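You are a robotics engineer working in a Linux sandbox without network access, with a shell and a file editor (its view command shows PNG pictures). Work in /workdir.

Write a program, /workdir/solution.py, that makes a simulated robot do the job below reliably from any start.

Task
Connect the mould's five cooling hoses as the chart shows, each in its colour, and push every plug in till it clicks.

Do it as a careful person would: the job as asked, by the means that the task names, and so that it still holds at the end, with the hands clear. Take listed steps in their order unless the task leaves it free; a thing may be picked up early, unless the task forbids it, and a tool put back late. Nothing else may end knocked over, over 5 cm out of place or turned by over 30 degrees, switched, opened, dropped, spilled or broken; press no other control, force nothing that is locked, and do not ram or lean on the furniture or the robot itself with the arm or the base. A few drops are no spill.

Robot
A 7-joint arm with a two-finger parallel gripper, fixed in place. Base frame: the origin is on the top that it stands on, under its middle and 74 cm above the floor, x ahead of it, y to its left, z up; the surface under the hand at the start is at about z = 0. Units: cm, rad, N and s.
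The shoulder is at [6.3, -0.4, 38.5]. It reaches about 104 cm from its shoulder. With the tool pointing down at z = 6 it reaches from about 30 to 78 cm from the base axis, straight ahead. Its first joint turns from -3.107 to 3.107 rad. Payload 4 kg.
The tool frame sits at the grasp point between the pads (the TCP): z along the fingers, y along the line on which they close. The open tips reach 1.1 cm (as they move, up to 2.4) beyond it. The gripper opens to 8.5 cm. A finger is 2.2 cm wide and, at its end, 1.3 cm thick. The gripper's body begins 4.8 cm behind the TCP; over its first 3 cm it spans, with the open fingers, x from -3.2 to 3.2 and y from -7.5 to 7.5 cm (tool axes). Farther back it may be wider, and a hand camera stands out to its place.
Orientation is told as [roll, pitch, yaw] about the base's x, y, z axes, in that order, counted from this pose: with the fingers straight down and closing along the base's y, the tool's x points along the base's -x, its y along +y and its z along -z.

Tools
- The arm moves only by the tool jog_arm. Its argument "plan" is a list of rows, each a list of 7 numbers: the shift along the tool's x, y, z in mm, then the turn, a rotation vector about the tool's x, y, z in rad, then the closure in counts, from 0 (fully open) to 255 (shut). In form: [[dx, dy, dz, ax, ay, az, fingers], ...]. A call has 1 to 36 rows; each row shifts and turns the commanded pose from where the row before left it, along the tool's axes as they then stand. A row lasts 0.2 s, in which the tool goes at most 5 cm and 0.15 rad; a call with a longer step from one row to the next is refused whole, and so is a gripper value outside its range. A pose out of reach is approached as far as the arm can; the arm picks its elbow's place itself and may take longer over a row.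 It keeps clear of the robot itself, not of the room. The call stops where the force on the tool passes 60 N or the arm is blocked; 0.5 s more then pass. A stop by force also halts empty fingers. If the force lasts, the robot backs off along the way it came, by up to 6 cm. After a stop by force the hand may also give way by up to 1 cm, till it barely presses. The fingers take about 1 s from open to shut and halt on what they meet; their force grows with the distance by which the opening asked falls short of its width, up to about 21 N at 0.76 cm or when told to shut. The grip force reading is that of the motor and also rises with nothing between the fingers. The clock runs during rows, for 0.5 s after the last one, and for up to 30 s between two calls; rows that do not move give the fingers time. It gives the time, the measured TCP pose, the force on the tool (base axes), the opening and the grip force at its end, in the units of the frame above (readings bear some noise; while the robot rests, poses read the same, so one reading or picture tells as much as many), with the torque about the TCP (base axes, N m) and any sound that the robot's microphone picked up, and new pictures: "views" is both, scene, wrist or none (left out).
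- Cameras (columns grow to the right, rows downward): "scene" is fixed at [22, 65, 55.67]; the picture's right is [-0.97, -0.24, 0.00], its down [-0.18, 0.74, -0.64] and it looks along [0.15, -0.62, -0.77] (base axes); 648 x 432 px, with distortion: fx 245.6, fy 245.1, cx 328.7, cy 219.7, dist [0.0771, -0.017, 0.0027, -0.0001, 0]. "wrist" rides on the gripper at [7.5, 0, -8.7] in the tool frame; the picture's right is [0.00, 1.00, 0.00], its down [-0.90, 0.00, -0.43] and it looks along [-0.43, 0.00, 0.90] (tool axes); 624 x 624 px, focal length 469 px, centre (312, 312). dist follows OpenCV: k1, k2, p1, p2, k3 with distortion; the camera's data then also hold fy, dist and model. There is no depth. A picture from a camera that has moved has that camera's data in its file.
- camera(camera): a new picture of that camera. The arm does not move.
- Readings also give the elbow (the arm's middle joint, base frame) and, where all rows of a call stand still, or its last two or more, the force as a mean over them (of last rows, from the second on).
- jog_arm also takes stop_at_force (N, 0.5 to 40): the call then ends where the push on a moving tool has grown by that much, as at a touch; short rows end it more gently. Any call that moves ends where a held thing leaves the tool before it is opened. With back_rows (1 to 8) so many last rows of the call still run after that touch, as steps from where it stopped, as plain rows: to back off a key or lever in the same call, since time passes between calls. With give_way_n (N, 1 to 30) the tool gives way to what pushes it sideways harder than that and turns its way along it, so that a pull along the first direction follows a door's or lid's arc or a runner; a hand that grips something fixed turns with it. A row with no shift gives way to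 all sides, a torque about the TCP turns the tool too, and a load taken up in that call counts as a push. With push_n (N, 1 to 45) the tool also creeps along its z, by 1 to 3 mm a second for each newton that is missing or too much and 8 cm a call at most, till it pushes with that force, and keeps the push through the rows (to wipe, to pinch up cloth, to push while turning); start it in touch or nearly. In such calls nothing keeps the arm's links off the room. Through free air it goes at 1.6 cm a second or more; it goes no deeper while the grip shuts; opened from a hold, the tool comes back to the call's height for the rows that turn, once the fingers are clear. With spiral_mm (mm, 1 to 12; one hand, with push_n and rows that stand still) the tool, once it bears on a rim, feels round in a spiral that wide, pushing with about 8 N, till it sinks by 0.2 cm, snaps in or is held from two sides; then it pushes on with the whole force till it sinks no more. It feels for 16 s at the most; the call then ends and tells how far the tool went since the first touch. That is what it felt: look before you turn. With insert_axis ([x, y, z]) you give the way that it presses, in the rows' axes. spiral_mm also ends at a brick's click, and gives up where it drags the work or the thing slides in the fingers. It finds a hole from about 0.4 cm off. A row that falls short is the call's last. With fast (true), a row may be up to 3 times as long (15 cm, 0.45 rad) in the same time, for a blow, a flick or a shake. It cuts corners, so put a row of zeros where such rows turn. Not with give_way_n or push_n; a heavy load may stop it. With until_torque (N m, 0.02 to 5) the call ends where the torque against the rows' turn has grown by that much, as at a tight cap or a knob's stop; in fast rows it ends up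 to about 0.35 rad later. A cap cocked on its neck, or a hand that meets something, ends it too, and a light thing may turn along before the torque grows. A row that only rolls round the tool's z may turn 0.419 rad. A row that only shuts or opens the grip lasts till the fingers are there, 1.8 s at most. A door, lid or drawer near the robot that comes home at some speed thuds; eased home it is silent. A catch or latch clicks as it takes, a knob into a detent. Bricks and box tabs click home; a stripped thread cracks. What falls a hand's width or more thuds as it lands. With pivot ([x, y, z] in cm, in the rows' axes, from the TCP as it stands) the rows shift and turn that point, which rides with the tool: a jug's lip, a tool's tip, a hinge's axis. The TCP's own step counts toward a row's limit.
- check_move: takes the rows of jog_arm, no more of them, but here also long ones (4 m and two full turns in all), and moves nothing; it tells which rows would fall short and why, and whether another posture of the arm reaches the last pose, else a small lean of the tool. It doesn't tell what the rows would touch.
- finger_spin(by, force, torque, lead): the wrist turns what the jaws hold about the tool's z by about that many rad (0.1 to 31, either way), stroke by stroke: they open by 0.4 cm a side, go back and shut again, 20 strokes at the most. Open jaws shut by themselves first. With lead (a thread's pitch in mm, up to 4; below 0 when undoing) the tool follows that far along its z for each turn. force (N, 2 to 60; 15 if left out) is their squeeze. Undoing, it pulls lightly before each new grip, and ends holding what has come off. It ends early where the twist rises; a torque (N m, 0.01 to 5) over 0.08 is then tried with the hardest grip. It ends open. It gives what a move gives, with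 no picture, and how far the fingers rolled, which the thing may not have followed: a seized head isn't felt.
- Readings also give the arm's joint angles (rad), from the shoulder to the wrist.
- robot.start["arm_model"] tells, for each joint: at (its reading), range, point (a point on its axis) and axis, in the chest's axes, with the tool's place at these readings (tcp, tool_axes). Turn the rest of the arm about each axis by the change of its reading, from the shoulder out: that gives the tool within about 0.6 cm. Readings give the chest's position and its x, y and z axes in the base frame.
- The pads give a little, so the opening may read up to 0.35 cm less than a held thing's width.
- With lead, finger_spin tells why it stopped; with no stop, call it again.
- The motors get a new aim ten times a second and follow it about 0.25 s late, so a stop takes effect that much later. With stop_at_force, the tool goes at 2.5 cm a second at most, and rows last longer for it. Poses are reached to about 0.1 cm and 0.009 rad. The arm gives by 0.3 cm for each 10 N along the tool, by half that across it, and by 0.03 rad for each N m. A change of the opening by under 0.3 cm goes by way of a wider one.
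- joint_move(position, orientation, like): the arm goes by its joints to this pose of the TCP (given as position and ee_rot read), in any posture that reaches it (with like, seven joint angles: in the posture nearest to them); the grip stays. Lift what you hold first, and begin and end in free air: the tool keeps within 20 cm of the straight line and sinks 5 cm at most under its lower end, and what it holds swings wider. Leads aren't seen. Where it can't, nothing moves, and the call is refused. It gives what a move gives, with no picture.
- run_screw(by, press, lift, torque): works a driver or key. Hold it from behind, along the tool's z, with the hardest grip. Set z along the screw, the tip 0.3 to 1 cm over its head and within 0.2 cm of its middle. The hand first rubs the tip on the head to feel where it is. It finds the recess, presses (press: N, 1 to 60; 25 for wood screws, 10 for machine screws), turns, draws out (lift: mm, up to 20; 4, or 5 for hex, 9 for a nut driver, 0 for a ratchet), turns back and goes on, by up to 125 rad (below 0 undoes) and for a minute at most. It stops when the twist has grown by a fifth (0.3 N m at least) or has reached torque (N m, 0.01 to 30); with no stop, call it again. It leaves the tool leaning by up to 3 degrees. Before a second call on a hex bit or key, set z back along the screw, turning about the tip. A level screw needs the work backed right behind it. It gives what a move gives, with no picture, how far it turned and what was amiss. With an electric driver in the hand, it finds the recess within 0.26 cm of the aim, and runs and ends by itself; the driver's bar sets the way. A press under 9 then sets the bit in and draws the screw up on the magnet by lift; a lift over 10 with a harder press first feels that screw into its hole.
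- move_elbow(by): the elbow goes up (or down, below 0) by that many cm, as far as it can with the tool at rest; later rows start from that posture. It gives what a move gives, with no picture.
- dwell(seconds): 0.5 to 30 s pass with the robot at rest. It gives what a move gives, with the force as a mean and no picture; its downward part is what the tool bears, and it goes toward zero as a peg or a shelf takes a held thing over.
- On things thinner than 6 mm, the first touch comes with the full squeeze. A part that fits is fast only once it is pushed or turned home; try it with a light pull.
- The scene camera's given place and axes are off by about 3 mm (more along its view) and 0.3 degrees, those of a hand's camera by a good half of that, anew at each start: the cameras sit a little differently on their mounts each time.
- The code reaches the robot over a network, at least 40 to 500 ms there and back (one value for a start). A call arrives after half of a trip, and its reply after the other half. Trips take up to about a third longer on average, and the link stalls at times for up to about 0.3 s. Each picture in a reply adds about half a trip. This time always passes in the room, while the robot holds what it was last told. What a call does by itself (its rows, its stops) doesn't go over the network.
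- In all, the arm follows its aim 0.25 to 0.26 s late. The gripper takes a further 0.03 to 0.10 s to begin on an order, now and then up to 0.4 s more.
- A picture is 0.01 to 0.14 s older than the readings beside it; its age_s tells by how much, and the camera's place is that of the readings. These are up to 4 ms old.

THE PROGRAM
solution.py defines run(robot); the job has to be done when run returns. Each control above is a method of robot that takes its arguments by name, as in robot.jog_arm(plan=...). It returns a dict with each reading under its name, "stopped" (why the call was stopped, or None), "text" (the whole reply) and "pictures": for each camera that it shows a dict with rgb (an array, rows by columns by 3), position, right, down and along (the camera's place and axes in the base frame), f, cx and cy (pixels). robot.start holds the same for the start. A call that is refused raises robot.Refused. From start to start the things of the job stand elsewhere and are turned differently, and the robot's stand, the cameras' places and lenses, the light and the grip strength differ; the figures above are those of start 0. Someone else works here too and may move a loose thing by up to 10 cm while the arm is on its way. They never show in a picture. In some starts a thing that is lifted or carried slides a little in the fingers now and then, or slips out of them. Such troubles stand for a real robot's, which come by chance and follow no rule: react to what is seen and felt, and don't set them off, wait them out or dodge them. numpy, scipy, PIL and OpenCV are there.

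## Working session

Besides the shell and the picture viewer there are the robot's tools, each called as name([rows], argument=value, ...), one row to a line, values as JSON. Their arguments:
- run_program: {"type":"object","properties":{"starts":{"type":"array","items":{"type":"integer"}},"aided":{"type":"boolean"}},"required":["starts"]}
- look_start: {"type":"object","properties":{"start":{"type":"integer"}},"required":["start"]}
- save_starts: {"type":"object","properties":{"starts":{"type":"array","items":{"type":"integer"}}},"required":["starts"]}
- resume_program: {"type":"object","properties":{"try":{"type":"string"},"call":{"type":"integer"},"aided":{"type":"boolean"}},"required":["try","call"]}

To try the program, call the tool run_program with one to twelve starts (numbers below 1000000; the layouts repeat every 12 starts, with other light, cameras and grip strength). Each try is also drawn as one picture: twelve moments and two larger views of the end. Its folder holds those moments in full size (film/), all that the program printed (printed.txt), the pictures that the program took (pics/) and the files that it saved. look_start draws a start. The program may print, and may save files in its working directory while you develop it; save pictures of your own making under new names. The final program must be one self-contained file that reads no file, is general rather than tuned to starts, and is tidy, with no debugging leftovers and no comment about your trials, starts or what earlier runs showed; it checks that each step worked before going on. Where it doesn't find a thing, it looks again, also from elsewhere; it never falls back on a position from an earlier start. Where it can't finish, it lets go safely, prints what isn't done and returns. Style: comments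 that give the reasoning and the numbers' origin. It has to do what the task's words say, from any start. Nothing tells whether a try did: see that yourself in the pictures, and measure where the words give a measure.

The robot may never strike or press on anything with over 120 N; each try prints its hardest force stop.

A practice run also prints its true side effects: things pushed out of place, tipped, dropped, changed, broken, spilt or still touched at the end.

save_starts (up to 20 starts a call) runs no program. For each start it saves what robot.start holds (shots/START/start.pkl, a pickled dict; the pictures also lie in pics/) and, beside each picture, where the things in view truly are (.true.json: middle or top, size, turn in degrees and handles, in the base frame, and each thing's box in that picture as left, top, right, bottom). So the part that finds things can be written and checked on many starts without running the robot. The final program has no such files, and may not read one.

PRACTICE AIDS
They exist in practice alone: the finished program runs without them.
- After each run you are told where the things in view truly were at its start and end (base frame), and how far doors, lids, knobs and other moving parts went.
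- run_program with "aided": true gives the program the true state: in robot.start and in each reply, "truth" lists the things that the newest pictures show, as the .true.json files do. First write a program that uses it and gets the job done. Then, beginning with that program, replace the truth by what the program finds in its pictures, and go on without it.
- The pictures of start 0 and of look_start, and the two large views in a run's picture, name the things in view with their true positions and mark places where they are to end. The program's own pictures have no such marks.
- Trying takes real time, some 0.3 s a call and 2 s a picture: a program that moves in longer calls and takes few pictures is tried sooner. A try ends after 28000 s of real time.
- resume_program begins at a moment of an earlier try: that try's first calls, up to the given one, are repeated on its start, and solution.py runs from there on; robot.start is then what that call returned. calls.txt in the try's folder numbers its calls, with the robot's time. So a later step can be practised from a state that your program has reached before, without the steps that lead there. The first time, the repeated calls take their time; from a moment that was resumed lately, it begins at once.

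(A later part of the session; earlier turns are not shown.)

```bash
cd /workdir; ls; wc -l dev/*.py; cat dev/mk.sh; cat dev/p1_geom.py; cat dev/p2_arm.py
```

```text
__pycache__
dev
dev_v1
pics
runs
shots
solution.py
start0
v
    72 dev/base0.py
    44 dev/dbg.py
    15 dev/e1.py
    20 dev/e2.py
    22 dev/e3.py
    28 dev/e4.py
   120 dev/e5.py
    14 dev/e6.py
     5 dev/ed.py
    44 dev/fake.py
    52 dev/kin.py
     8 dev/mont.py
     1 dev/o.py
    48 dev/off.py
   101 dev/p1_geom.py
   304 dev/p2_arm.py
   215 dev/p3_view.py
   349 dev/p4_plug.py
    61 dev/p5_hold.py
   518 dev/p6_job.py
     2 dev/st.py
    21 dev/t1.py
    13 dev/t10.py
    28 dev/t11.py
    18 dev/t12.py
    14 dev/t2.py
    17 dev/t3.py
    10 dev/t4.py
     8 dev/t5.py
    16 dev/t6.py
     8 dev/t7.py
    13 dev/t8.py
    12 dev/t9.py
    21 dev/u.py
  2242 total
cd /workdir/dev; cat p1_geom.py dbg.py p[2-9]*.py > ../solution.py; python3 -m py_compile ../solution.py
"""Connect the mould's five cooling hoses as the chart shows.

The hand camera finds the sockets, the plugs and the run of each hose. A plug is
taken with the fingers leaning towards its tip, so that it can be stood upright
over its socket with the hose leaving freely behind it, and is pushed in till it
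snaps. Units are cm, rad and N unless a name says otherwise.
"""
import itertools
import math

import cv2
import numpy as np
from scipy.optimize import least_squares
from scipy.spatial import cKDTree
from scipy.spatial.transform import Rotation

# ---------------------------------------------------------------- the job

# The chart, in working order. The hand works from the bench's front, so the hoses of
# the back row go in first, then the one that crosses the rows, then the front row.
STAGES = ((("blue", "B", "3"), ("red", "D", "5")),
          (("red", "C", "2"),),
          (("blue", "A", "6"),),
          (("black", "4", "1"),))
CHART = [line for stage in STAGES for line in stage]
COLOURS = ("red", "blue", "black")

# Sizes of the parts, measured with the hand camera.
HOSE_LENGTH = {"red": 50.0, "blue": 42.0, "black": 26.0}  # between the plugs
HOSE_RADIUS = 0.4
PLUG_LENGTH, SLEEVE_END, HEX_END = 5.4, 3.1, 4.0  # counted from the hose's end
SLEEVE_RADIUS, HEX_RADIUS, NIPPLE_RADIUS = 0.75, 0.85, 0.4
BORE_RADIUS, SOCKET_RADIUS = 0.42, 1.0
# Socket mouths in their block's frame: u along the bench away from the manifold,
# v across it to the front, z over the bench.
MOULD = {"5": (-5.5, -2.8, 10.3), "3": (0.5, -2.8, 10.3), "2": (5.5, -2.8, 10.3),
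         "6": (-5.5, 2.8, 10.3), "4": (0.5, 2.8, 10.3), "1": (5.5, 2.8, 10.3)}
MANIFOLD = {"D": (-2.8, -2.8, 7.8), "B": (2.8, -2.8, 7.8),
            "C": (-2.8, 2.8, 7.8), "A": (2.8, 2.8, 7.8)}

UP = np.array([0.0, 0.0, 1.0])
FINGERS_DOWN = np.diag([-1.0, 1.0, -1.0])  # the tool's axes at roll = pitch = yaw = 0
WIDE = 8.5  # the gripper's full opening


class Stuck(Exception):
    """A step can't be done from here; the message says which."""


class NoWay(Stuck):
    """The arm can't get to a place; it hasn't run into anything."""


def unit(v):
    v = np.asarray(v, float)
    return v / (np.linalg.norm(v, axis=-1, keepdims=True) + 1e-12)


def norm(v):
    return np.linalg.norm(v, axis=-1)


def dot(a, b):
    return np.sum(np.multiply(a, b), axis=-1)


def across(v, axis):
    """The unit vector along the part of v that is square to the axis."""
    return unit(v - axis * dot(v, axis)[..., None])


def square_to(axis):
    """Two unit vectors square to the axis and to each other."""
    helper = np.where(np.abs(axis[..., 2:]) < 0.9, UP, [1.0, 0.0, 0.0])
    first = unit(np.cross(helper, axis))
    return first, np.cross(axis, first)


def spin(vector):
    return Rotation.from_rotvec(vector).as_matrix()


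def turn_between(R0, R1):
    """The rotation vector, in base axes, that takes R0 to R1."""
    return Rotation.from_matrix(R1 @ np.swapaxes(R0, -1, -2)).as_rotvec()


def heading(angle):
    return np.stack([np.cos(angle), np.sin(angle), np.zeros_like(angle)], -1)


def wrap(angle):
    return (angle + math.pi) % (2 * math.pi) - math.pi


def resample(line, step):
    """Points along a polyline, at most step apart."""
    s = np.r_[0, np.cumsum(norm(np.diff(line, axis=0)))]
    t = np.linspace(0, s[-1], max(2, int(math.ceil(s[-1] / step)) + 1))
    return np.stack([np.interp(t, s, c) for c in np.transpose(line)], -1)


# ---------------------------------------------------------------- the arm

class Kinematics:
    """The arm's model from robot.start. All methods work on stacks of postures."""

    def __init__(self, start):
        model = start["arm_model"]
        chest, origin = np.array(start["chest axes"]).T, np.array(start["chest position"])
        self.at = np.array(model["at"])
        self.low, self.high = np.array(model["range"]).T
        self.points = np.array(model["point"]) @ chest.T + origin
        self.axes = unit(np.array(model["axis"]) @ chest.T)
        self.cross = np.array([np.cross(np.eye(3), a) for a in self.axes])
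        self.tcp = chest @ model["tcp"] + origin
        self.tool = Rotation.from_matrix(chest @ np.array(model["tool_axes"]).T).as_matrix()

    def forward(self, q):
        """The TCP, the tool's axes, and each joint's point and axis."""
        R, shift = np.broadcast_to(np.eye(3), q.shape[:-1] + (3, 3)), 0.0
        points, axes = [], []
        for i, K in enumerate(self.cross):
            points.append(R @ self.points[i] + shift)
            axes.append(R @ self.axes[i])
            angle = (q[..., i] - self.at[i])[..., None, None]
            R = R @ (np.eye(3) + np.sin(angle) * K + (1 - np.cos(angle)) * (K @ K))
            shift = points[i] - R @ self.points[i]
        return R @ self.tcp + shift, R @ self.tool, np.stack(points, -2), np.stack(axes, -2)

    def solve(self, p, R, q, rounds, swivel=1.0):
        """Damped Newton steps from q to the poses; swivel = 0 holds the third joint."""
        weight = np.array([1, 1, swivel, 1, 1, 1, 1])[:, None]
        for k in range(rounds + 1):
            p1, R1, points, axes = self.forward(q)
            # 30 cm, the hand's length, count as much as one radian.
            miss = np.concatenate([(p - p1) / 30, turn_between(R1, R)], -1)
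            if k == rounds:
                return q, norm(miss) < 0.004
            J = weight * np.concatenate([np.cross(axes, p1[:, None] - points) / 30, axes], -1)
            damping = (0.0003 + 0.03 * np.minimum(norm(miss), 1))[:, None, None] * np.eye(6)
            step = (J @ np.linalg.solve(np.swapaxes(J, 1, 2) @ J + damping, miss[..., None]))[..., 0]
            q = q + step * np.minimum(1, 0.7 / (norm(step) + 1e-9))[:, None]
            q[:, 3] = np.clip(q[:, 3], 0.1, 2.8)  # the elbow stays bent the same way

    def room_to_limits(self, q):
        return np.minimum(q - self.low, self.high - q).min(-1)

    def postures(self, p, R):
        """Elbow-up postures for a stack of poses, and the pose that each one is for."""
        swivels = np.array([0.0, -0.6, 0.6])
        owner = np.repeat(np.arange(len(p)), len(swivels))
        p, R, swivel = p[owner], R[owner], np.tile(swivels, len(p))
        wrist = p - 31 * R[:, :, 2] - self.points[1]  # the wrist is 31 cm behind the TCP
        q = np.tile([0.0, 0.7, 0.0, 1.4, 0.0, 1.0, 0.0], (len(p), 1))
        q[:, 0], q[:, 2] = np.arctan2(wrist[:, 1], wrist[:, 0]) + 0.5 * swivel, swivel
        x = np.einsum("nij,ni->nj", self.forward(q)[1], R[:, :, 0])
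        q[:, 6] = -np.arctan2(x[:, 1], x[:, 0])
        q, reached = self.solve(p, R, q, 22, swivel=0.0)
        flipped = q * [1, 1, 1, 1, 1, -1, 1] + [0, 0, 0, 0, math.pi, 0, math.pi]
        q, owner, reached = wrap(np.r_[q, flipped]), np.r_[owner, owner], np.r_[reached, reached]
        good = reached & (self.room_to_limits(q) > 0.05) & (q[:, 3] > 0.25)
        return q[good], owner[good]


def tip_reach(opening):
    """How far the fingertips stand beyond the TCP: they swing on 5.75 cm links."""
    return math.sqrt(5.75 ** 2 - (opening / 2 - 0.57) ** 2) - 3.32


def finger_balls(opening):
    """Balls (x, y, z, radius in tool axes) that fill the two fingers and their links."""
    y, z = opening / 2, tip_reach(opening)
    one = [(x, y + 0.6, z - back, 0.6) for x in (-0.55, 0.55) for back in (0.55, 1.5, 2.5)]
    one += [(0, y + 1.2, z - 3.6, 1.35), (0, y + 2.0, z - 5.0, 1.35), (0, y + 0.8, z - 5.2, 1.9),
            (0, y / 2 + 4.1, z / 2 - 6.1, 1.2), (0, 5.7, -7.1, 1.2), (0, y / 2 + 1.0, -5.5, 2.1)]
    one = np.array(one)
    return np.r_[one, one * [1, -1, 1, 1]]


# The rest of the hand: palm, body, plug box, camera and its arm, wrist module, wrist.
HAND_BALLS = np.array([
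    (0, -1.8, -8.5, 3.0), (0, 1.8, -8.5, 3.0), (0, 0, -11.5, 4.0), (-4.4, 0, -9.6, 2.1),
    (-4.4, 0, -12, 2.1), (8.1, 0, -9.9, 2.1), (5.3, 0, -11.3, 1.3), (5.3, -3, -14.7, 2.2),
    (5.3, 0, -14.7, 2.2), (5.3, 3, -14.7, 2.2), (0, 0, -15.5, 4.3), (0, 0, -20, 4.5),
    (0, 0, -25, 5.0), (0, 0, -31, 6.0)])


class Room:
    """What the arm must keep off: upright rounded boxes, the bench, and the hoses."""

    def __init__(self):
        self.boxes = []
        self.hoses = None
        self.add((0, 4, 5), (12.5, 18, 5.5))  # the robot's plate
        self.add((-5, 17.5, 70), (0, 0, 60), radius=4.0)  # the pole on it
        self.add((6, 0, 24), (0, 0, 15), radius=5.5)  # the arm's own foot and shoulder

    def add(self, centre, half, yaw=0.0, radius=0.0):
        self.boxes.append((np.float32(centre), np.float32(half), np.float32(spin(UP * yaw)), radius))

    def with_hoses(self, balls):
        other = Room()
        other.boxes, other.hoses = self.boxes, (cKDTree(balls[:, :3]), balls[:, 3]) if len(balls) else None
        return other

    def distance(self, points):
        """From points to the nearest box, the bench left aside."""
        flat = np.ascontiguousarray(points.reshape(-1, 3).T, np.float32)
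        nearest = np.full(flat.shape[1], np.inf, np.float32)
        for centre, half, axes, radius in self.boxes:
            out = np.abs(axes.T @ (flat - centre[:, None])) - half[:, None]
            outside = np.sqrt(np.square(np.maximum(out, 0)).sum(0))
            nearest = np.minimum(nearest, outside + np.minimum(out.max(0), 0) - radius)
        return nearest.reshape(points.shape[:-1])

    def clearance(self, centres, radii):
        """The gap from each ball to the nearest hard thing."""
        return np.minimum(self.distance(centres), centres[..., 2]) - radii

    def hose_gap(self, centres, radii):
        """The gap from each ball to the nearest hose or loose plug; 3 cm is far enough."""
        if self.hoses is None:
            return np.full(centres.shape[:-1], 3.0)
        tree, thickness = self.hoses
        far, index = tree.query(centres, distance_upper_bound=10.0)
        return np.minimum(far - np.r_[thickness, 0][index] - radii, 3.0)


def place(balls, p, R):
    """The centres of balls that ride on the tool, at a stack of poses."""
    return p[..., None, :] + balls[:, :3] @ np.swapaxes(R, -1, -2)


class Arm:
    """Moves the robot and keeps its latest readings."""

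    def __init__(self, robot):
        self.robot = robot
        self.kin = Kinematics(robot.start)
        self.room = Room()
        self.closure = 0
        self.load = np.zeros((0, 4))  # balls for a plug in the fingers
        self.tether = None  # where the hose in the fingers leads to, and how far it lets the hand go
        self.bows = np.outer([0, 8, 18, 30], UP)  # the detours to try on a long move
        self.read(robot.start)

    def read(self, reply):
        self.p = np.array(reply["position"], float)
        self.R = Rotation.from_euler("xyz", reply["ee_rot"]).as_matrix() @ FINGERS_DOWN
        self.q = np.array(reply["joint angles"], float)
        self.opening = reply["opening"]
        self.force = np.array(reply.get("mean force", reply["wrist_force"]), float)
        self.heard = str(reply.get("heard", ""))
        self.stopped = reply["stopped"]
        DEBUG['calls'] = DEBUG.get('calls', 0) + 1
        if self.heard and 'snap' not in self.heard: log('HEARD', self.heard, 'at', reply['time'])
        if self.stopped and 'push' not in self.stopped: log('STOPPED', self.stopped, 'at', reply['time'])
        DEBUG['t'] = reply['time']
        return reply

    # Short straight moves, by jog_arm.

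    def rows_to(self, p, R, step):
        turn = self.R.T @ turn_between(self.R, R)
        count = min(30, max(1, math.ceil(max(norm(p - self.p) / step, norm(turn) / 0.1))))
        return [[*(10 * (self.R @ spin(turn * i / count)).T @ (p - self.p) / count),
                 *(turn / count), self.closure] for i in range(count)]

    def jog(self, rows, **options):
        return self.read(self.robot.jog_arm(plan=[[float(v) for v in row] for row in rows], **options))

    def still(self, count):
        return [[0, 0, 0, 0, 0, 0, self.closure]] * count

    def line(self, p, R=None, step=2.0, rest=0, **options):
        """Straight to a pose, step cm a row, then stand still for some rows."""
        return self.jog(self.rows_to(p, self.R if R is None else R, step) + self.still(rest), **options)

    def nudge(self, shift, **options):
        """Make up for what a move fell short by."""
        return self.line(self.p + shift, rest=1, **options)

    def fingers(self, opening):
        self.closure = int(round(np.clip(255 * (1 - opening / 8.55), 0, 255)))
        return self.jog(self.still(1))

    # Long moves, planned in joint space and run by joint_move.

    def gaps(self, q, opening=None):
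        """For postures, the least gap to hard things and the least gap to hoses."""
        p, R, joints, _ = self.kin.forward(q)
        hand = np.r_[finger_balls(self.opening if opening is None else opening), HAND_BALLS]
        shoulder, elbow, wrist = (joints[..., i, None, :] for i in (1, 3, 5))
        upper = shoulder + (elbow - shoulder) * np.array([[0.5], [0.75], [1.0]])
        fore = elbow + (wrist - elbow) * np.array([[0.25], [0.5], [0.75]])
        balls = np.r_[hand, self.load]
        centres = np.concatenate([place(balls, p, R), upper, fore], -2)
        radii = np.r_[balls[:, 3], 5.5, 5.5, 7.0, 5.5, 5.5, 5.5]
        soft = self.room.hose_gap(centres[..., :len(hand), :], hand[:, 3])
        return self.room.clearance(centres, radii).min(-1), soft.min(-1)

    def bands(self, starts, goals, bows, knots=13):
        """Smooth joint paths on which the TCP bows out of the straight line by a vector."""
        t = np.linspace(0, 1, knots)[:, None]
        q = starts[:, None] + (goals - starts)[:, None] * t
        p0, p1 = self.kin.forward(starts)[0][:, None], self.kin.forward(goals)[0][:, None]
        way = p0 + (p1 - p0) * (t * t * (3 - 2 * t)) + bows[:, None] * np.sin(math.pi * t) ** 0.8
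        for k in range(10):
            if k < 7:
                q[:, 1:-1] = (q[:, :-2] + 2 * q[:, 1:-1] + q[:, 2:]) / 4
            p, _, points, axes = self.kin.forward(q[:, 1:-1])
            J = np.cross(axes, p[..., None, :] - points)
            miss = (way[:, 1:-1] - p)[..., None]
            step = (J @ np.linalg.solve(np.swapaxes(J, -1, -2) @ J + 30 * np.eye(3), miss))[..., 0]
            q[:, 1:-1] = np.clip(q[:, 1:-1] + step, self.kin.low + 0.08, self.kin.high - 0.08)
        between = (q[:, :-1] + q[:, 1:]) / 2
        return np.insert(q, np.arange(1, knots), between, axis=1)

    def path_costs(self, paths):
        """Joint travel plus a price for brushing hoses; infinite near anything hard."""
        hard, soft = self.gaps(paths)
        # 2 cm to spare, but for the ends, which may lie closer to something.
        ramp = 0.5 * np.arange(paths.shape[1])
        wanted = np.minimum(2.0, np.minimum(hard[:, :1] + ramp, hard[:, -1:] + ramp[::-1]) - 0.6)
        cost = norm(np.diff(paths, axis=1)).sum(1) + 0.6 * np.maximum(0, 1.5 - soft[:, 1:-1]).sum(1)
        if self.tether:
            p, R = self.kin.forward(paths)[:2]
            away = self.tether[0] - p
            cost += 0.5 * np.maximum(0, norm(away) - self.tether[1]).sum(1)
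            if len(self.load):
                # The hose's bearing round the plug: at half a turn it would wind round the hand.
                pull = np.einsum("...ij,...i->...j", R, unit(away * [1, 1, 0]) - 0.7 * UP)
                inward = across(UP, unit(self.load[-1, :3] - self.load[0, :3]))
                bearing = np.unwrap(np.arctan2(pull[..., 1], pull @ inward), axis=1)
                cost += 0.4 * np.maximum(0, np.abs(bearing) - 2.1).sum(1)
        return np.where((hard >= wanted).all(1), cost, np.inf)

    def plan(self, goals, prices):
        """The cheapest clear path to one of the goal postures, and that goal's index."""
        order = np.argsort(norm(goals - self.q) + prices)
        for first in range(0, min(len(order), 30), 5):
            index = np.repeat(order[first:first + 5], len(self.bows))
            paths = self.bands(np.tile(self.q, (len(index), 1)), goals[index], np.resize(self.bows, (len(index), 3)))
            costs = self.path_costs(paths) + prices[index]
            if np.isfinite(costs.min()):
                return paths[costs.argmin()], index[costs.argmin()]
        raise NoWay("there is no clear way for the arm")

    def follow(self, path, end=None):
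        """Run a path in as few joint moves as keep within 1.5 cm of it."""
        marks = np.array([(0, 0, 2, 0), (8, 0, -10, 0), (0, 0, -31, 0)], float)
        p, R = self.kin.forward(path)[:2]
        planned = place(marks, p, R)
        if end is not None:
            p[-1], R[-1] = end
        here, reach = 0, len(path)
        while here < len(path) - 1:
            for there in range(min(len(path) - 1, here + reach), here, -1):
                straight = np.linspace(path[here], path[there], 2 * (there - here) + 1)
                swept = place(marks, *self.kin.forward(straight)[:2])
                off = norm(swept[:, None] - planned[here:there + 1]).max(-1).min(0).max()
                if off < 1.5:
                    break
            angles = Rotation.from_matrix(R[there] @ FINGERS_DOWN).as_euler("xyz")
            try:
                self.read(self.robot.joint_move(position=p[there].tolist(), orientation=angles.tolist(),
                                                like=path[there].tolist()))
            except self.robot.Refused:
                log('joint_move refused', here, there, path[there])
                if there == here + 1:
                    raise NoWay("the arm refused a move") from None
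                reach = (there - here) // 2
                continue
            if self.stopped:
                raise Stuck(f"the arm was stopped: {self.stopped}")
            here, reach = there, len(path)

    def travel(self, p, R, prices=0.0, near=None, opening=None):
        """Go to the handiest of a stack of poses, and give its index.

        near holds postures to keep close to; opening is set before setting out."""
        if opening is not None:
            self.fingers(opening)
        if near is None:
            goals, owner = self.kin.postures(p, R)
        else:
            goals, reached = self.kin.solve(p, R, np.broadcast_to(near, (len(p), 7)).copy(), 20)
            owner = np.flatnonzero(reached & (self.kin.room_to_limits(goals) > 0.03))
            goals = goals[owner]
        hard, soft = self.gaps(goals) if len(goals) else (np.zeros(0), np.zeros(0))
        price = (prices + np.zeros(len(p)))[owner] + self.strain(goals) + np.maximum(0, 2 - soft)
        clear = hard > (1.5 if near is None else 0.5)
        path, index = self.plan(goals[clear], price[clear])
        index = owner[clear][index]
        self.follow(path, (p[index], R[index]))
        return index

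    def reach(self, p, R, near, opening=None):
        self.travel(p[None], R[None], near=near, opening=opening)

    def strain(self, q):
        """A price for postures near a joint's limit or with the elbow swung out."""
        return 6 * np.maximum(0, 0.35 - self.kin.room_to_limits(q)) + 0.5 * np.abs(q[..., 2])
```

```bash
cd /workdir; cat dev/p6_job.py
```

```text
# ---------------------------------------------------------------- the station

class Station:
    """The mould and the manifold, found and measured; and the looks at the hoses round them."""

    # Camera places and what they aim at, in the mould's frame: two from the front and two from
    # above. The hoses run along u, so it is this difference that tells their height.
    VIEWS = (((-26, 33, 44), (-20, 8, 6)), ((-27, 3, 55), (-22, 11, 4)),
             ((5, 3, 55), (2, 11, 4)), ((5, 33, 44), (0, 8, 6)))
    MORE_VIEWS = (((-10, 18, 60), (-10, 4, 6)), ((22, 14, 48), (6, 0, 6)), ((-12, -12, 52), (-8, -2, 6)))
    # The bores show dark, and so can be measured, from 15 to 35 degrees off their axis.
    SOCKET_VIEWS = (((0, 17, 38), (-3, 0, 10)), ((-14, 3, 41), (-12, 0, 9)), ((-21, 16, 36), (-22, 0, 8)),
                    ((12, 8, 40), (0, 0, 10)), ((-32, 10, 38), (-22, 0, 8)))

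    def __init__(self, arm):
        self.arm = arm
        self.mount = Mount(arm, arm.robot.start["pictures"]["wrist"])
        self.blocks = Room()
        self.sockets, self.hoses = {}, []
        self.origin, self.axes, self.yaw = np.zeros(3), np.eye(3), 0.0

    def world(self, uvz):
        return self.origin + np.asarray(uvz, float) @ self.axes.T

    def local(self, points):
        return (points - self.origin) @ self.axes

    def picture(self, fingers_hide=True):
        picture = self.arm.robot.camera(camera="wrist")["pictures"]["wrist"]
        view = View(picture, self.mount, self.arm.opening if fingers_hide else None)
        view.hide_behind(self.blocks.boxes)
        return view

    def look(self, eye, target, rolls=None):
        """A picture from near eye, as a list; it is empty if the arm can't get there."""
        rolls = np.arange(8) * math.pi / 4 if rolls is None else rolls
        shift, roll = (grid.ravel() for grid in np.meshgrid([0, 7, -7, -14], rolls))
        eyes = eye + shift[:, None] * unit(eye * [1, 1, 0])
        try:
            self.arm.travel(*self.mount.poses(eyes, target, heading(self.yaw + roll)), 0.25 * np.abs(shift))
        except NoWay:
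            log('no way to look from', self.local(eye))
            return []
        return [self.picture()]

    def find(self):
        """Look round from high up till the pattern of the ten sockets shows, then measure it."""
        first, best = math.atan2(self.arm.p[1], self.arm.p[0]), (None, None, 0.0)
        for turn, radius in ((0, 45), (-0.45, 55), (0.45, 55), (0, 65), (-0.9, 50), (0.9, 50), (-1.4, 50), (1.4, 50)):
            spot = radius * heading(first + turn)
            for view in self.look(45 * heading(first + turn) + 68 * UP, spot):
                best = max(best, sight_station(view), key=lambda sighting: sighting[2])
            log('sight', turn, best)
            if best[2] > 0.8:
                break
        if best[2] < 0.55:
            raise Stuck("the mould wasn't found")
        mould, manifold = best[:2]
        self.furnish(mould, manifold)
        views = self.sweep(self.VIEWS)
        for count, (eye, target) in enumerate(self.SOCKET_VIEWS, 1):
            # Different rolls tell the camera's mounting error from the blocks' places.
            views += self.look(self.world(eye), self.world(target), 2.1 * count + np.array([0, 0.7, -0.7]))
            if count >= 3:
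                self.mount.error, *poses, self.sockets, fitting = calibrate(views, mould, manifold)
                if all(sum(name in block for _, name in fitting) >= 6 for block in (MOULD, MANIFOLD)):
                    self.furnish(*poses)
                    return views
        raise Stuck("the sockets couldn't be measured")

    def furnish(self, mould, manifold):
        """Put the blocks into the arm's room. Their sizes are measured with the hand camera."""
        self.origin, self.yaw, self.axes = np.r_[mould[:2], 0], mould[2], spin(UP * mould[2])
        room = Room()
        room.add(self.world((0.7, 0, 4.15)), (11.7, 5.6, 4.15), self.yaw)
        room.add(np.r_[manifold[:2], 2.9], (5.6, 5.0, 2.9), manifold[2])
        self.blocks.boxes = room.boxes[:1] + room.boxes[-2:]
        for u in (-9.9, 11.3):
            room.add(self.world((u, 0, 4.2)), (1.1, 6.6, 4.2), self.yaw)  # the end plates
        room.add(self.world((-11.5, 0, 4.2)), (0.6, 3, 3), self.yaw)  # the locating ring
        room.add(self.world((-2.5, 5.9, 5.5)), (3.5, 0.4, 1.2), self.yaw)  # the latch
        room.add(np.r_[manifold[:2], 0.4], (7.5, 5.6, 0.4), manifold[2])  # the manifold's foot
        for at in {**block_sockets(MOULD, mould), **block_sockets(MANIFOLD, manifold)}.values():
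            room.add(at - 2 * UP, (0.4, 0.4, 1.4), self.yaw, radius=0.6)
        # The chart, 42 cm wide and 27 high, stands loose somewhere behind the mould.
        room.add(self.world((15, -25, 14)), (30, 18, 15), self.yaw)
        room.add(self.world((0, -60, 50)), (150, 17, 60), self.yaw)  # the wall
        self.arm.room = room
        self.arm.bows = np.array([(0, 0, 0), (0, 0, 8), (0, 0, 18), (0, 0, 30), (0, 12, 5), (12, 8, 12),
                                  (-12, 8, 12)]) @ self.axes.T

    def sweep(self, places):
        if self.arm.opening < WIDE - 0.5:
            self.arm.fingers(WIDE)  # that takes the fingers out of most of the picture
        nearest = min(places, places[::-1], key=lambda order: norm(self.world(order[0][0]) - self.arm.p))
        return [view for eye, target in nearest for view in self.look(self.world(eye), self.world(target))]

    def survey(self, home, views=None, thorough=False):
        """Trace all hoses, from more places if one is missing or doubtful."""
        views = views or self.sweep(self.VIEWS)
        for more in ([], self.MORE_VIEWS):
            if more or not thorough:
                views += self.sweep(more) if more else []
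                for view in views:
                    view.hide_behind(self.blocks.boxes)
                    trail_maps(view)
                self.hoses = find_hoses(views, self.blocks, self.sockets, home)
                self.arm.room = self.room_without()
                log_hoses(self, views)
                if len(self.hoses) == len(CHART) and all(hose.price < SURE or hose.seated == 2 for hose in self.hoses):
                    return

    def room_without(self, hose=None, near=None, span=8.0):
        """The arm's room with the hoses in it, but for one of them or its part near a point."""
        bodies = [np.zeros((0, 4))]
        for other in self.hoses:
            body = other.body()
            if other is not hose:
                bodies.append(body)
            elif near is not None:
                bodies.append(body[norm(body[:, :3] - near) > span])
        return self.arm.room.with_hoses(np.concatenate(bodies))


# ---------------------------------------------------------------- the work

SURE = 0.42  # rightly traced hoses come to a price of 0.1 to 0.3, lost traces to over 0.5
DEPTH = PLUG_LENGTH - HEX_END  # of a seated nipple
DETOUR = 6.0  # the price of having to move a hose before its plug can be taken


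def partner(name):
    return next(line[3 - line.index(name)] for line in CHART if name in line)


class Job:
    def __init__(self, robot):
        self.arm = Arm(robot)
        self.station = Station(self.arm)
        self.home = set()  # the sockets whose plugs have clicked in
        self.misses = []  # the plugs, as they lay, that couldn't be taken or seated
        self.front = 0.0  # the bench is known to reach this far to the front
        self.taken_at = None  # the hand's pose and posture where it took the plug that it holds

    def work(self):
        arm, station = self.arm, self.station
        arm.line(arm.p + 8 * UP, step=4)
        station.survey(self.home, station.find())
        for _ in range(45):
            self.front = max([self.front] + [v for hose in station.hoses for _, v, z in station.local(hose.line) if z < 1])
            try:
                self.step()
                troubled = False
            except Stuck as trouble:
                print(f"Looking again: {trouble}.")
                log('TROUBLE', trouble)
                self.let_go()
                troubled = True
            if len(self.home) == 2 * len(CHART):
                return
            station.survey(self.home, thorough=troubled and len(self.misses) % 2)

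    def step(self):
        """Seat the plug that is next, or move a hose so that a plug can be taken."""
        tasks = self.tasks()
        if not tasks:
            raise Stuck("the next hose isn't plainly seen")
        plans = [plan for plan in (self.plan(*task) for task in tasks) if plan]
        moves = []
        if not plans or min(plan[0] for plan in plans) > DETOUR + 2:
            moves = [move for move in (self.plan_shift(hose) for hose in {task[0] for task in tasks}) if move]
        if not plans + moves:
            raise Stuck("no plug can be reached")
        _, action, *details = min(plans + moves, key=lambda plan: plan[0])
        action(*details)

    def tasks(self):
        """The (hose, end, socket) that may come next: a hose once begun is finished first."""
        hoses = [hose for hose in self.station.hoses if hose.price < SURE + 0.1]
        if len(self.home) % 2:
            return [(hose, 1, partner(hose.plugs[0].socket)) for hose in hoses
                    if hose.seated == 1 and hose.plugs[1].score > 0]
        for stage in STAGES:
            lines = [line for line in stage if line[1] not in self.home]
            if lines:
                return [(hose, end, name) for colour, *names in lines for hose in hoses
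                        if hose.colour == colour and not hose.seated
                        for end in (0, 1) if hose.plugs[end].score > 0 for name in names]

    # Choosing.

    def reachable(self, p, R, price, count):
        """Postures for the first poses, with room in the joints to come in along the fingers."""
        q, owner = self.arm.kin.postures(p[:count], R[:count])
        p, R = p[owner], R[owner]
        back, reached = self.arm.kin.solve(p - 7 * R[:, :, 2], R, q, 8)
        margin = np.minimum(self.arm.kin.room_to_limits(q), self.arm.kin.room_to_limits(back))
        good = reached & (margin > 0.1) & (self.arm.gaps(back, READY)[0] > 0.8)
        return q[good], owner[good], (price[owner] + self.arm.strain(q))[good]

    def seatings(self, room, held, name):
        """Postures, tool axes and prices with which a held plug can be pushed into a socket."""
        turn = np.radians(np.arange(-75, 76, 15))
        R = stood_up(held, self.station.yaw - math.pi / 2 + turn)
        p = self.station.sockets[name] - R @ held.at(PLUG_LENGTH)
        balls = np.r_[finger_balls(READY), HAND_BALLS]
        stops = np.stack([p - DEPTH * UP, p + UP, p + UP - 3.5 * R[:, :, 2], p + UP - 7 * R[:, :, 2]], 1)
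        centres = place(balls, stops, R[:, None])
        hard = (room.clearance(centres, balls[:, 3]) + 0.6 * (balls[:, 3] < 0.7)).min((1, 2))
        soft = room.hose_gap(centres, balls[:, 3]).min((1, 2))
        price = 1.2 * np.abs(turn) + 2 * np.maximum(0, 0.8 - hard) + 0.8 * np.maximum(0, 1 - soft)
        order = [i for i in np.argsort(price) if hard[i] > 0.3]
        if not order:
            return np.zeros((0, 7)), R[:0], price[:0]
        q, owner, price = self.reachable(p[order], R[order], price[order], len(order))
        return q, R[order][owner], price

    def plan(self, hose, end, name):
        """The best hold on a plug for a socket, with a price; None if there is none."""
        station, plug, far = self.station, hose.plugs[end], hose.plugs[1 - end]
        p, R, price, lean = plug_holds(station.room_without(hose, plug.at(2.7)), plug)
        extra = self.aftermath(hose, end, name) + 3.5 * sum(plug.apart(miss) < 1.5 for miss in self.misses)
        if not len(p) or extra > 14:
            return None
        q, owner, price = self.reachable(p, R, price, 16)
        room, best = station.room_without(hose), None
        for value in np.unique(lean[owner]):
            some = np.flatnonzero(lean[owner] == value)
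            goal, upright, cost = self.seatings(room, plug.in_tool(p[owner[some[0]]], R[owner[some[0]]]), name)
            if len(goal):
                # The hose shouldn't have to lie across the hand when the plug stands upright.
                away = dot(unit(upright[:, :, 2] * [1, 1, 0]), unit((far.back - station.sockets[name]) * [1, 1, 0]))
                total = price[some, None] + 0.6 * norm(q[some, None] - goal) + cost + 4 * np.maximum(0, -0.5 - away)
                i = some[total.min(1).argmin()]
                if best is None or total.min() + extra < best[0]:
                    best = (total.min() + extra, self.connect, hose, end, name, p[owner[i]], R[owner[i]], q[i], value)
        log('  plan', hose.colour, end, name, station.local(plug.at(2.7)), 'holds', len(p), len(q), 'extra %.1f' % extra, best and 'total %.1f lean %.0f' % (best[0], math.degrees(best[-1])))
        return best

    def aftermath(self, hose, end, name):
        """A price for what seating a hose's first plug does to its other end and to other hoses."""
        if hose.seated:
            return 0.0
        station, far, mouth = self.station, hose.plugs[1 - end], self.station.sockets[name]
        line, price = resample(hose.line, 0.3), 0.0
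        for other in station.hoses:
            if other is not hose and not other.seated:
                apart, index = cKDTree(line[:, :2]).query(resample(other.line, 0.3)[:, :2])
                over = (resample(other.line, 0.3)[:, 2] - line[index, 2])[apart < 0.4]
                price += 2.0 * (len(over) > 0 and over.max() > 0.3)  # it would be lifted along
        way = (far.back - mouth) * [1, 1, 0]
        along = unit((far.back - hose.plugs[end].back) * [1, 1, 0])
        # Rising out of its socket and sinking to the bench takes 10 cm off a hose's span.
        span = HOSE_LENGTH[hose.colour] - 10
        if span < 20:
            return price
        price += 0.12 * max(0.0, span - way @ along)
        tail = Plug(hose.colour, mouth * [1, 1, 0] + span * unit(way) + 0.8 * UP, unit(way) + along)
        costs = plug_holds(station.room_without(hose), tail, LEANS[[0, 3, 5]], ROLLS[:1])[2]
        return price + min([DETOUR - 2, *costs]) + max(0.0, station.local(tail.at(PLUG_LENGTH))[1] - self.front)

    def plan_shift(self, hose):
        """A way to move a hose so that its loose plugs lie free, with a price; or None.

        A loose hose is carried; one with a seated plug is swung round that plug."""
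        station, room = self.station, self.station.room_without(hose)
        loose = hose.plugs[hose.seated:]
        if hose.seated:
            pivot = hose.plugs[0].back
            motions = [(turn, np.zeros(3)) for turn in np.radians(np.r_[-150:-40:15, -40:41:5, 45:151:15]) if abs(turn) > 0.1]
        else:
            pivot, chord = hose.line.mean(0), (hose.line[-1] - hose.line[0]) @ station.axes
            square = -math.atan(chord[1] / (chord[0] + 1e-9))  # the turn that lays it along the bench
            motions = [(turn, station.axes @ (u, v, 0)) for turn in (square, square + 0.3, square - 0.3)
                       for u in (-12, -6, 0, 6, 12) for v in (-3, 3, 6, 9, 12, 16)]
        rated = []
        for turn, shift in motions:
            turned = spin(UP * turn)
            offset = pivot + shift - turned @ pivot
            plugs = [plug.moved(offset, turned) for plug in loose]
            body = hose.body()[:, :3] @ turned.T + offset
            price = 0.04 * max(new.apart(old) for new, old in zip(plugs, loose))
            price += 2 * max(0.0, station.local(body)[:, 1].max() - self.front + 1)
            if not hose.seated:
                price += 0.5 * max(0.0, 13 - station.local(body)[:, 1].min())
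                plugs = [Plug(hose.colour, plug.back * [1, 1, 0] + 0.8 * UP, (plug.axis + 0.2 * unit(plug.back - pivot - shift)) * [1, 1, 0]) for plug in plugs]
            for plug in plugs if price < 8 else ():
                # It won't land exactly there, so the places to either side count too.
                for side in (-1.5, 0, 1.5):
                    near = plug.moved(side * square_to(plug.axis)[0], np.eye(3))
                    costs = plug_holds(room, near, LEANS[[0, 3]], ROLLS[:24:3])[2]
                    price += min([6.0, *costs]) / 3 / len(plugs)
                price += 0.2 * max(0.0, abs(norm(plug.back[:2]) - 55) - 25)
            rated.append((price, turned, offset))
        line = resample(np.r_[[hose.plugs[0].at(2.2)], hose.line, [hose.plugs[1].at(2.2)]], 1.5)
        tangents = unit(np.gradient(line, axis=0))
        usable = np.arange(5 * hose.seated, len(line))
        # A thin hose turns to fit the pads, so they may be set askew to keep the hand off a block.
        index, sign, askew = (grid.ravel() for grid in np.meshgrid(usable, (-1, 1), (0, -0.5, 0.5)))
        axes = sign[:, None] * (spin(askew[:, None] * UP) @ tangents[index, :, None])[..., 0]
        p, R, which, lean, _ = holds(line[index], axes, LEANS[[0, 3, 5]], ROLLS[:24:3])
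        s = 1.5 * index[which]
        # The farther from the pinch, the more a plug lags behind.
        lag = s.max() - s if hose.seated else np.abs(s - s.max() / 2) * 0.6
        first = crowding(room, p, R) + 0.15 * lag + np.abs(askew[which]) + 0.5 * lean
        first += sum(3.0 * (norm(p - miss.back) < 2) for miss in self.misses)
        order = [i for i in np.argsort(first) if first[i] < np.inf][:150]
        p, R, first = p[order], R[order], first[order]
        for price, turned, offset in sorted(rated, key=lambda entry: entry[0])[:4] if order else ():
            p1, R1 = p @ turned.T + offset, turned @ R
            if not hose.seated:
                p1[:, 2] = 0.9 - place(finger_balls(READY), 0 * p1, R1)[..., 2].min(1) + 0.6
            total = first + np.minimum(crowding(room, p1 + UP, R1), 9)
            best = np.argsort(total)
            q, owner, cost = self.reachable(p[best], R[best], total[best], 24)
            if len(q):
                i = best[owner]
                goal, reached = self.arm.kin.solve(p1[i], R1[i], q, 25)
                good = reached & (self.arm.kin.room_to_limits(goal) > 0.08) & (self.arm.gaps(goal, READY)[0] > 0)
                if good.any():
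                    k = np.where(good, cost, np.inf).argmin()
                    log('  shift', hose.colour, 'price %.1f %.1f' % (price, cost[k]), station.local(p[i[k]]), '->', station.local(p1[i[k]]))
                    return DETOUR + 2 + price + 0.5 * cost[k], self.shift, hose, (p[i[k]], R[i[k]], q[k]), (p1[i[k]], R1[i[k]], goal[k])
        return None

    # Doing.

    def grip(self, p, R, least, most):
        """Come in along the fingers, shut them, and check by the opening what they hold."""
        arm = self.arm
        arm.line(p - 2.5 * R[:, 2], R)
        arm.line(p, R, step=0.35, rest=1, stop_at_force=8)
        if not arm.stopped and norm(p - arm.p) > 0.07:
            arm.nudge(p - arm.p, stop_at_force=8)
        log('  at grip', arm.p - p, arm.force, arm.stopped)
        if norm(p - arm.p) > 0.6:
            raise Stuck("something is in the fingers' way")
        arm.fingers(0)
        log('  opening', arm.opening)
        if not least < arm.opening < most:
            arm.fingers(READY + 0.3)
            raise Stuck("the fingers didn't close on what they were to take")

    def back_off(self, rise):
        """Straight away from where the hand is, by the clearest way up."""
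        arm = self.arm
        ways = unit(np.array([UP, UP + 0.6 * self.station.axes[:, 1], -arm.R[:, 2], UP - arm.R[:, 2]]))
        balls = np.r_[finger_balls(arm.opening), HAND_BALLS]
        centres = place(balls, arm.p + ways[:, None] * np.linspace(1.5, rise, 5)[:, None], arm.R)
        gaps = np.minimum(arm.room.clearance(centres, balls[:, 3]), 1.5).min(-1)
        gaps += 0.3 * np.minimum(arm.room.hose_gap(centres, balls[:, 3]), 1.5).min(-1)
        arm.line(arm.p + rise * ways[(gaps.sum(1) + 0.5 * ways[:, 2]).argmax()], step=1.5)

    def shift(self, hose, start, end):
        arm, station = self.arm, self.station
        (p, R, q), (p1, R1, q1) = start, end
        log('SHIFT', hose.colour)
        self.misses.append(Plug(hose.colour, p, UP))
        arm.reach(p - 7 * R[:, 2], R, q, READY)
        self.grip(p, R, 0.4, 1.9)
        arm.room = station.room_without(hose)
        # Lift till the hose clears whatever lies between its two places.
        over_blocks = station.local(hose.body()[:, :3])[:, 1].min() < 3 and not hose.seated
        rise = 18 if over_blocks else 5
        self.back_off(rise)
        arm.tether = hose.seated and (hose.plugs[0].back, norm(p - hose.plugs[0].back) + 4)
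        arm.reach(p1 + min(rise, 10) * UP, R1, q1)
        arm.tether = None
        arm.line(p1, R1, step=1.0, stop_at_force=6)
        arm.fingers(READY + 0.7)
        arm.line(arm.p - 7 * arm.R[:, 2])

    def connect(self, hose, end, name, p, R, q, lean):
        log('CONNECT', hose.colour, end, name)
        self.misses.append(hose.plugs[end])
        held = self.take(hose, hose.plugs[end], p, R, q, lean)
        held = self.carry(hose, hose.plugs[1 - end], held, name)
        self.seat(held, name)
        self.misses.clear()

    def take(self, hose, plug, p, R, q, lean):
        """Measure a plug from two places near it, take it, and give its pose in the tool's frame."""
        arm, station = self.arm, self.station
        roll, back = (grid.ravel() for grid in np.meshgrid([0.45, -0.45, 0.28, -0.28], [9.0, 14.0]))
        rolled = spin(roll[:, None] * plug.axis)
        aside = plug.back + rolled @ (p - plug.back) - back[:, None] * (rolled @ R[:, 2])
        arm.travel(aside, rolled @ R, 0.1 * back - 3 * np.abs(roll), near=q, opening=READY)
        views = [station.picture()]
        arm.reach(p - 7 * R[:, 2], R, q)
        views.append(station.picture())
        seen = fit_plug(views, plug, FINE)
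        log_plug(self, 'close', seen, plug, views)
        if seen.score < 0.4 or seen.apart(plug) > 1.8:
            raise Stuck("the plug isn't where it was")
        ps, Rs, price, _ = plug_holds(station.room_without(hose, plug.at(2.7)), seen, [lean])
        if not len(ps) or norm(turn_between(R, Rs)).min() > 0.4:
            raise Stuck("the plug lies too tight")
        best = (price + 8 * norm(turn_between(R, Rs))).argmin()
        self.grip(ps[best], Rs[best], 1.25, 1.85)
        self.taken_at = (arm.p, arm.R, arm.q)
        held = seen.in_tool(arm.p, arm.R)
        # The pads have centred it.
        held = Plug(hose.colour, held.back * [1, 0, 1], held.axis * [1, 0, 1])
        arm.room = station.room_without(hose)
        self.back_off(9)
        return held

    def check_held(self, held):
        """The held plug as it sits now."""
        arm = self.arm
        view = self.station.picture(fingers_hide=False)
        seen = fit_held(view, held.moved(arm.p, arm.R), arm.R)
        log_plug(self, 'held', seen, held.moved(arm.p, arm.R), [view])
        if arm.opening < 1.1 or seen.score < 0.3:
            raise Stuck("the plug has slipped out of the fingers")
        seen = seen.in_tool(arm.p, arm.R)
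        return Plug(held.colour, seen.back * [1, 0, 1], seen.axis * [1, 0, 1])

    def carry(self, hose, far, held, name):
        """Bring the held plug over its socket, upright; gives its pose in the tool's frame."""
        arm, station, mouth = self.arm, self.station, self.station.sockets[name]
        arm.load = np.c_[held.at(np.array([0.5, 2.5, 4.7])), [0.8] * 3]
        arm.tether = (far.back, HOSE_LENGTH[hose.colour] - 3 if hose.seated else np.inf)
        q, R, price = self.seatings(arm.room, held, name)
        if not len(q):
            raise NoWay(f"socket {name} can't be reached with this hold")
        tip, way = held.at(PLUG_LENGTH), unit((far.back - mouth) * [1, 1, 0])
        inward = unit(R[:, :, 2] * [1, 1, 0])
        price = price + 4 * np.maximum(0, -0.5 - inward @ way)
        wait = mouth + 2 * UP - 7 * inward
        # A free hose falls to the side that its plug last leant to: make that beside the hand.
        side = np.sign(np.cross(inward, way)[:, 2:] + 1e-9)
        fall = side * np.cross(UP, inward) - 0.35 * inward
        leaning = spin((0.0 if hose.seated else 0.6) * unit(np.cross(UP, fall))) @ R
        best = arm.travel(wait - 3 * inward + UP - leaning @ tip, leaning, price, near=q)
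        R = R[best]
        arm.reach(wait[best] - R @ tip, R, arm.q)
        arm.tether = None
        held = self.check_held(held)
        R = stood_up(held, np.arctan2(inward[best, 1:2], inward[best, :1]))[0]
        arm.line(mouth + 1.5 * UP - R @ held.at(PLUG_LENGTH), R, step=1.5)
        return held

    def seat(self, held, name):
        """Push the held plug into the socket under it till it clicks, try it, and let go."""
        arm, mouth = self.arm, self.station.sockets[name]
        inward, R = unit(arm.R[:, 2] * [1, 1, 0]), arm.R

        def tip():
            return arm.p + arm.R @ held.at(PLUG_LENGTH) - mouth

        clicked = False
        # The picture leaves the tip's place along the fingers least sure, so feel along that line.
        for along in (0.0, -0.22, 0.22, -0.44, 0.44):
            aim = along * inward + 0.4 * UP
            arm.line(arm.p + aim - tip(), R, step=0.6)
            arm.nudge((aim - tip()) * [1, 1, 0])
            log_truth(self, 'hover', held, mouth)
            arm.line(arm.p - 1.5 * UP, R, step=0.1, stop_at_force=9)
            clicked = "snap" in arm.heard
            log('  poke', along, tip(), arm.force, arm.heard, bool(arm.stopped))
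            if clicked or tip()[2] < -0.45:
                break
        else:
            raise Stuck(f"the plug didn't find socket {name}")
        for force in (20, 32):
            if not clicked:
                arm.line(arm.p - 2.4 * UP, step=0.1, stop_at_force=force)
                clicked = "snap" in arm.heard
                log('  push', tip(), arm.force, arm.heard, bool(arm.stopped))
        if not clicked:
            raise Stuck(f"the plug didn't click in socket {name}")
        # A locked plug holds the hand back; a loose one comes out with under 2 N.
        arm.line(arm.p + 1.5 * UP, step=0.1, stop_at_force=5)
        log('  pull', tip(), arm.force, arm.heard, arm.stopped)
        if not arm.stopped:
            raise Stuck(f"the plug came out of socket {name} again")
        self.home.add(name)
        self.taken_at = None
        arm.room.add(mouth + 2 * UP, (0, 0, 1.3), radius=HEX_RADIUS)
        arm.load = arm.load[:0]
        arm.fingers(READY + 0.5)
        arm.line(arm.p - 7 * arm.R[:, 2])
        arm.line(arm.p + 7 * (UP - inward), step=3)

    def let_go(self):
        """Lay a held plug back where it was taken, open the fingers and take the hand away."""
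        arm = self.arm
        if self.taken_at and arm.opening > 1.1:
            p, R, q = self.taken_at
            try:
                if arm.p[2] < 20 and norm(arm.p - p) > 10:
                    arm.line(arm.p + 3 * UP, step=0.3, stop_at_force=20)
                    arm.line(arm.p + 6 * unit(arm.R[:, 2] * [-1, -1, 0]), stop_at_force=20)
                arm.reach(p + 8 * UP, R, q)
                arm.line(p + 0.3 * UP, R, step=1.0, stop_at_force=6)
            except Stuck as trouble:
                print(f"Letting go here: {trouble}.")
        self.taken_at, arm.tether, arm.load = None, None, arm.load[:0]
        if arm.closure == 255:
            arm.fingers(READY + 0.5)
        if arm.p[2] < 28:
            self.back_off(9)


def run(robot):
    job = Job(robot)
    try:
        job.work()
    except Stuck as trouble:
        print(f"Giving up: {trouble}.")
        log('GIVING UP', trouble)
        job.let_go()
    for colour, *names in CHART:
        if not job.home.issuperset(names):
            print(f"Not done: the {colour} hose from {names[0]} to {names[1]}.")
    log('END', sorted(job.home), 'cpu %.0f' % time.process_time())
```

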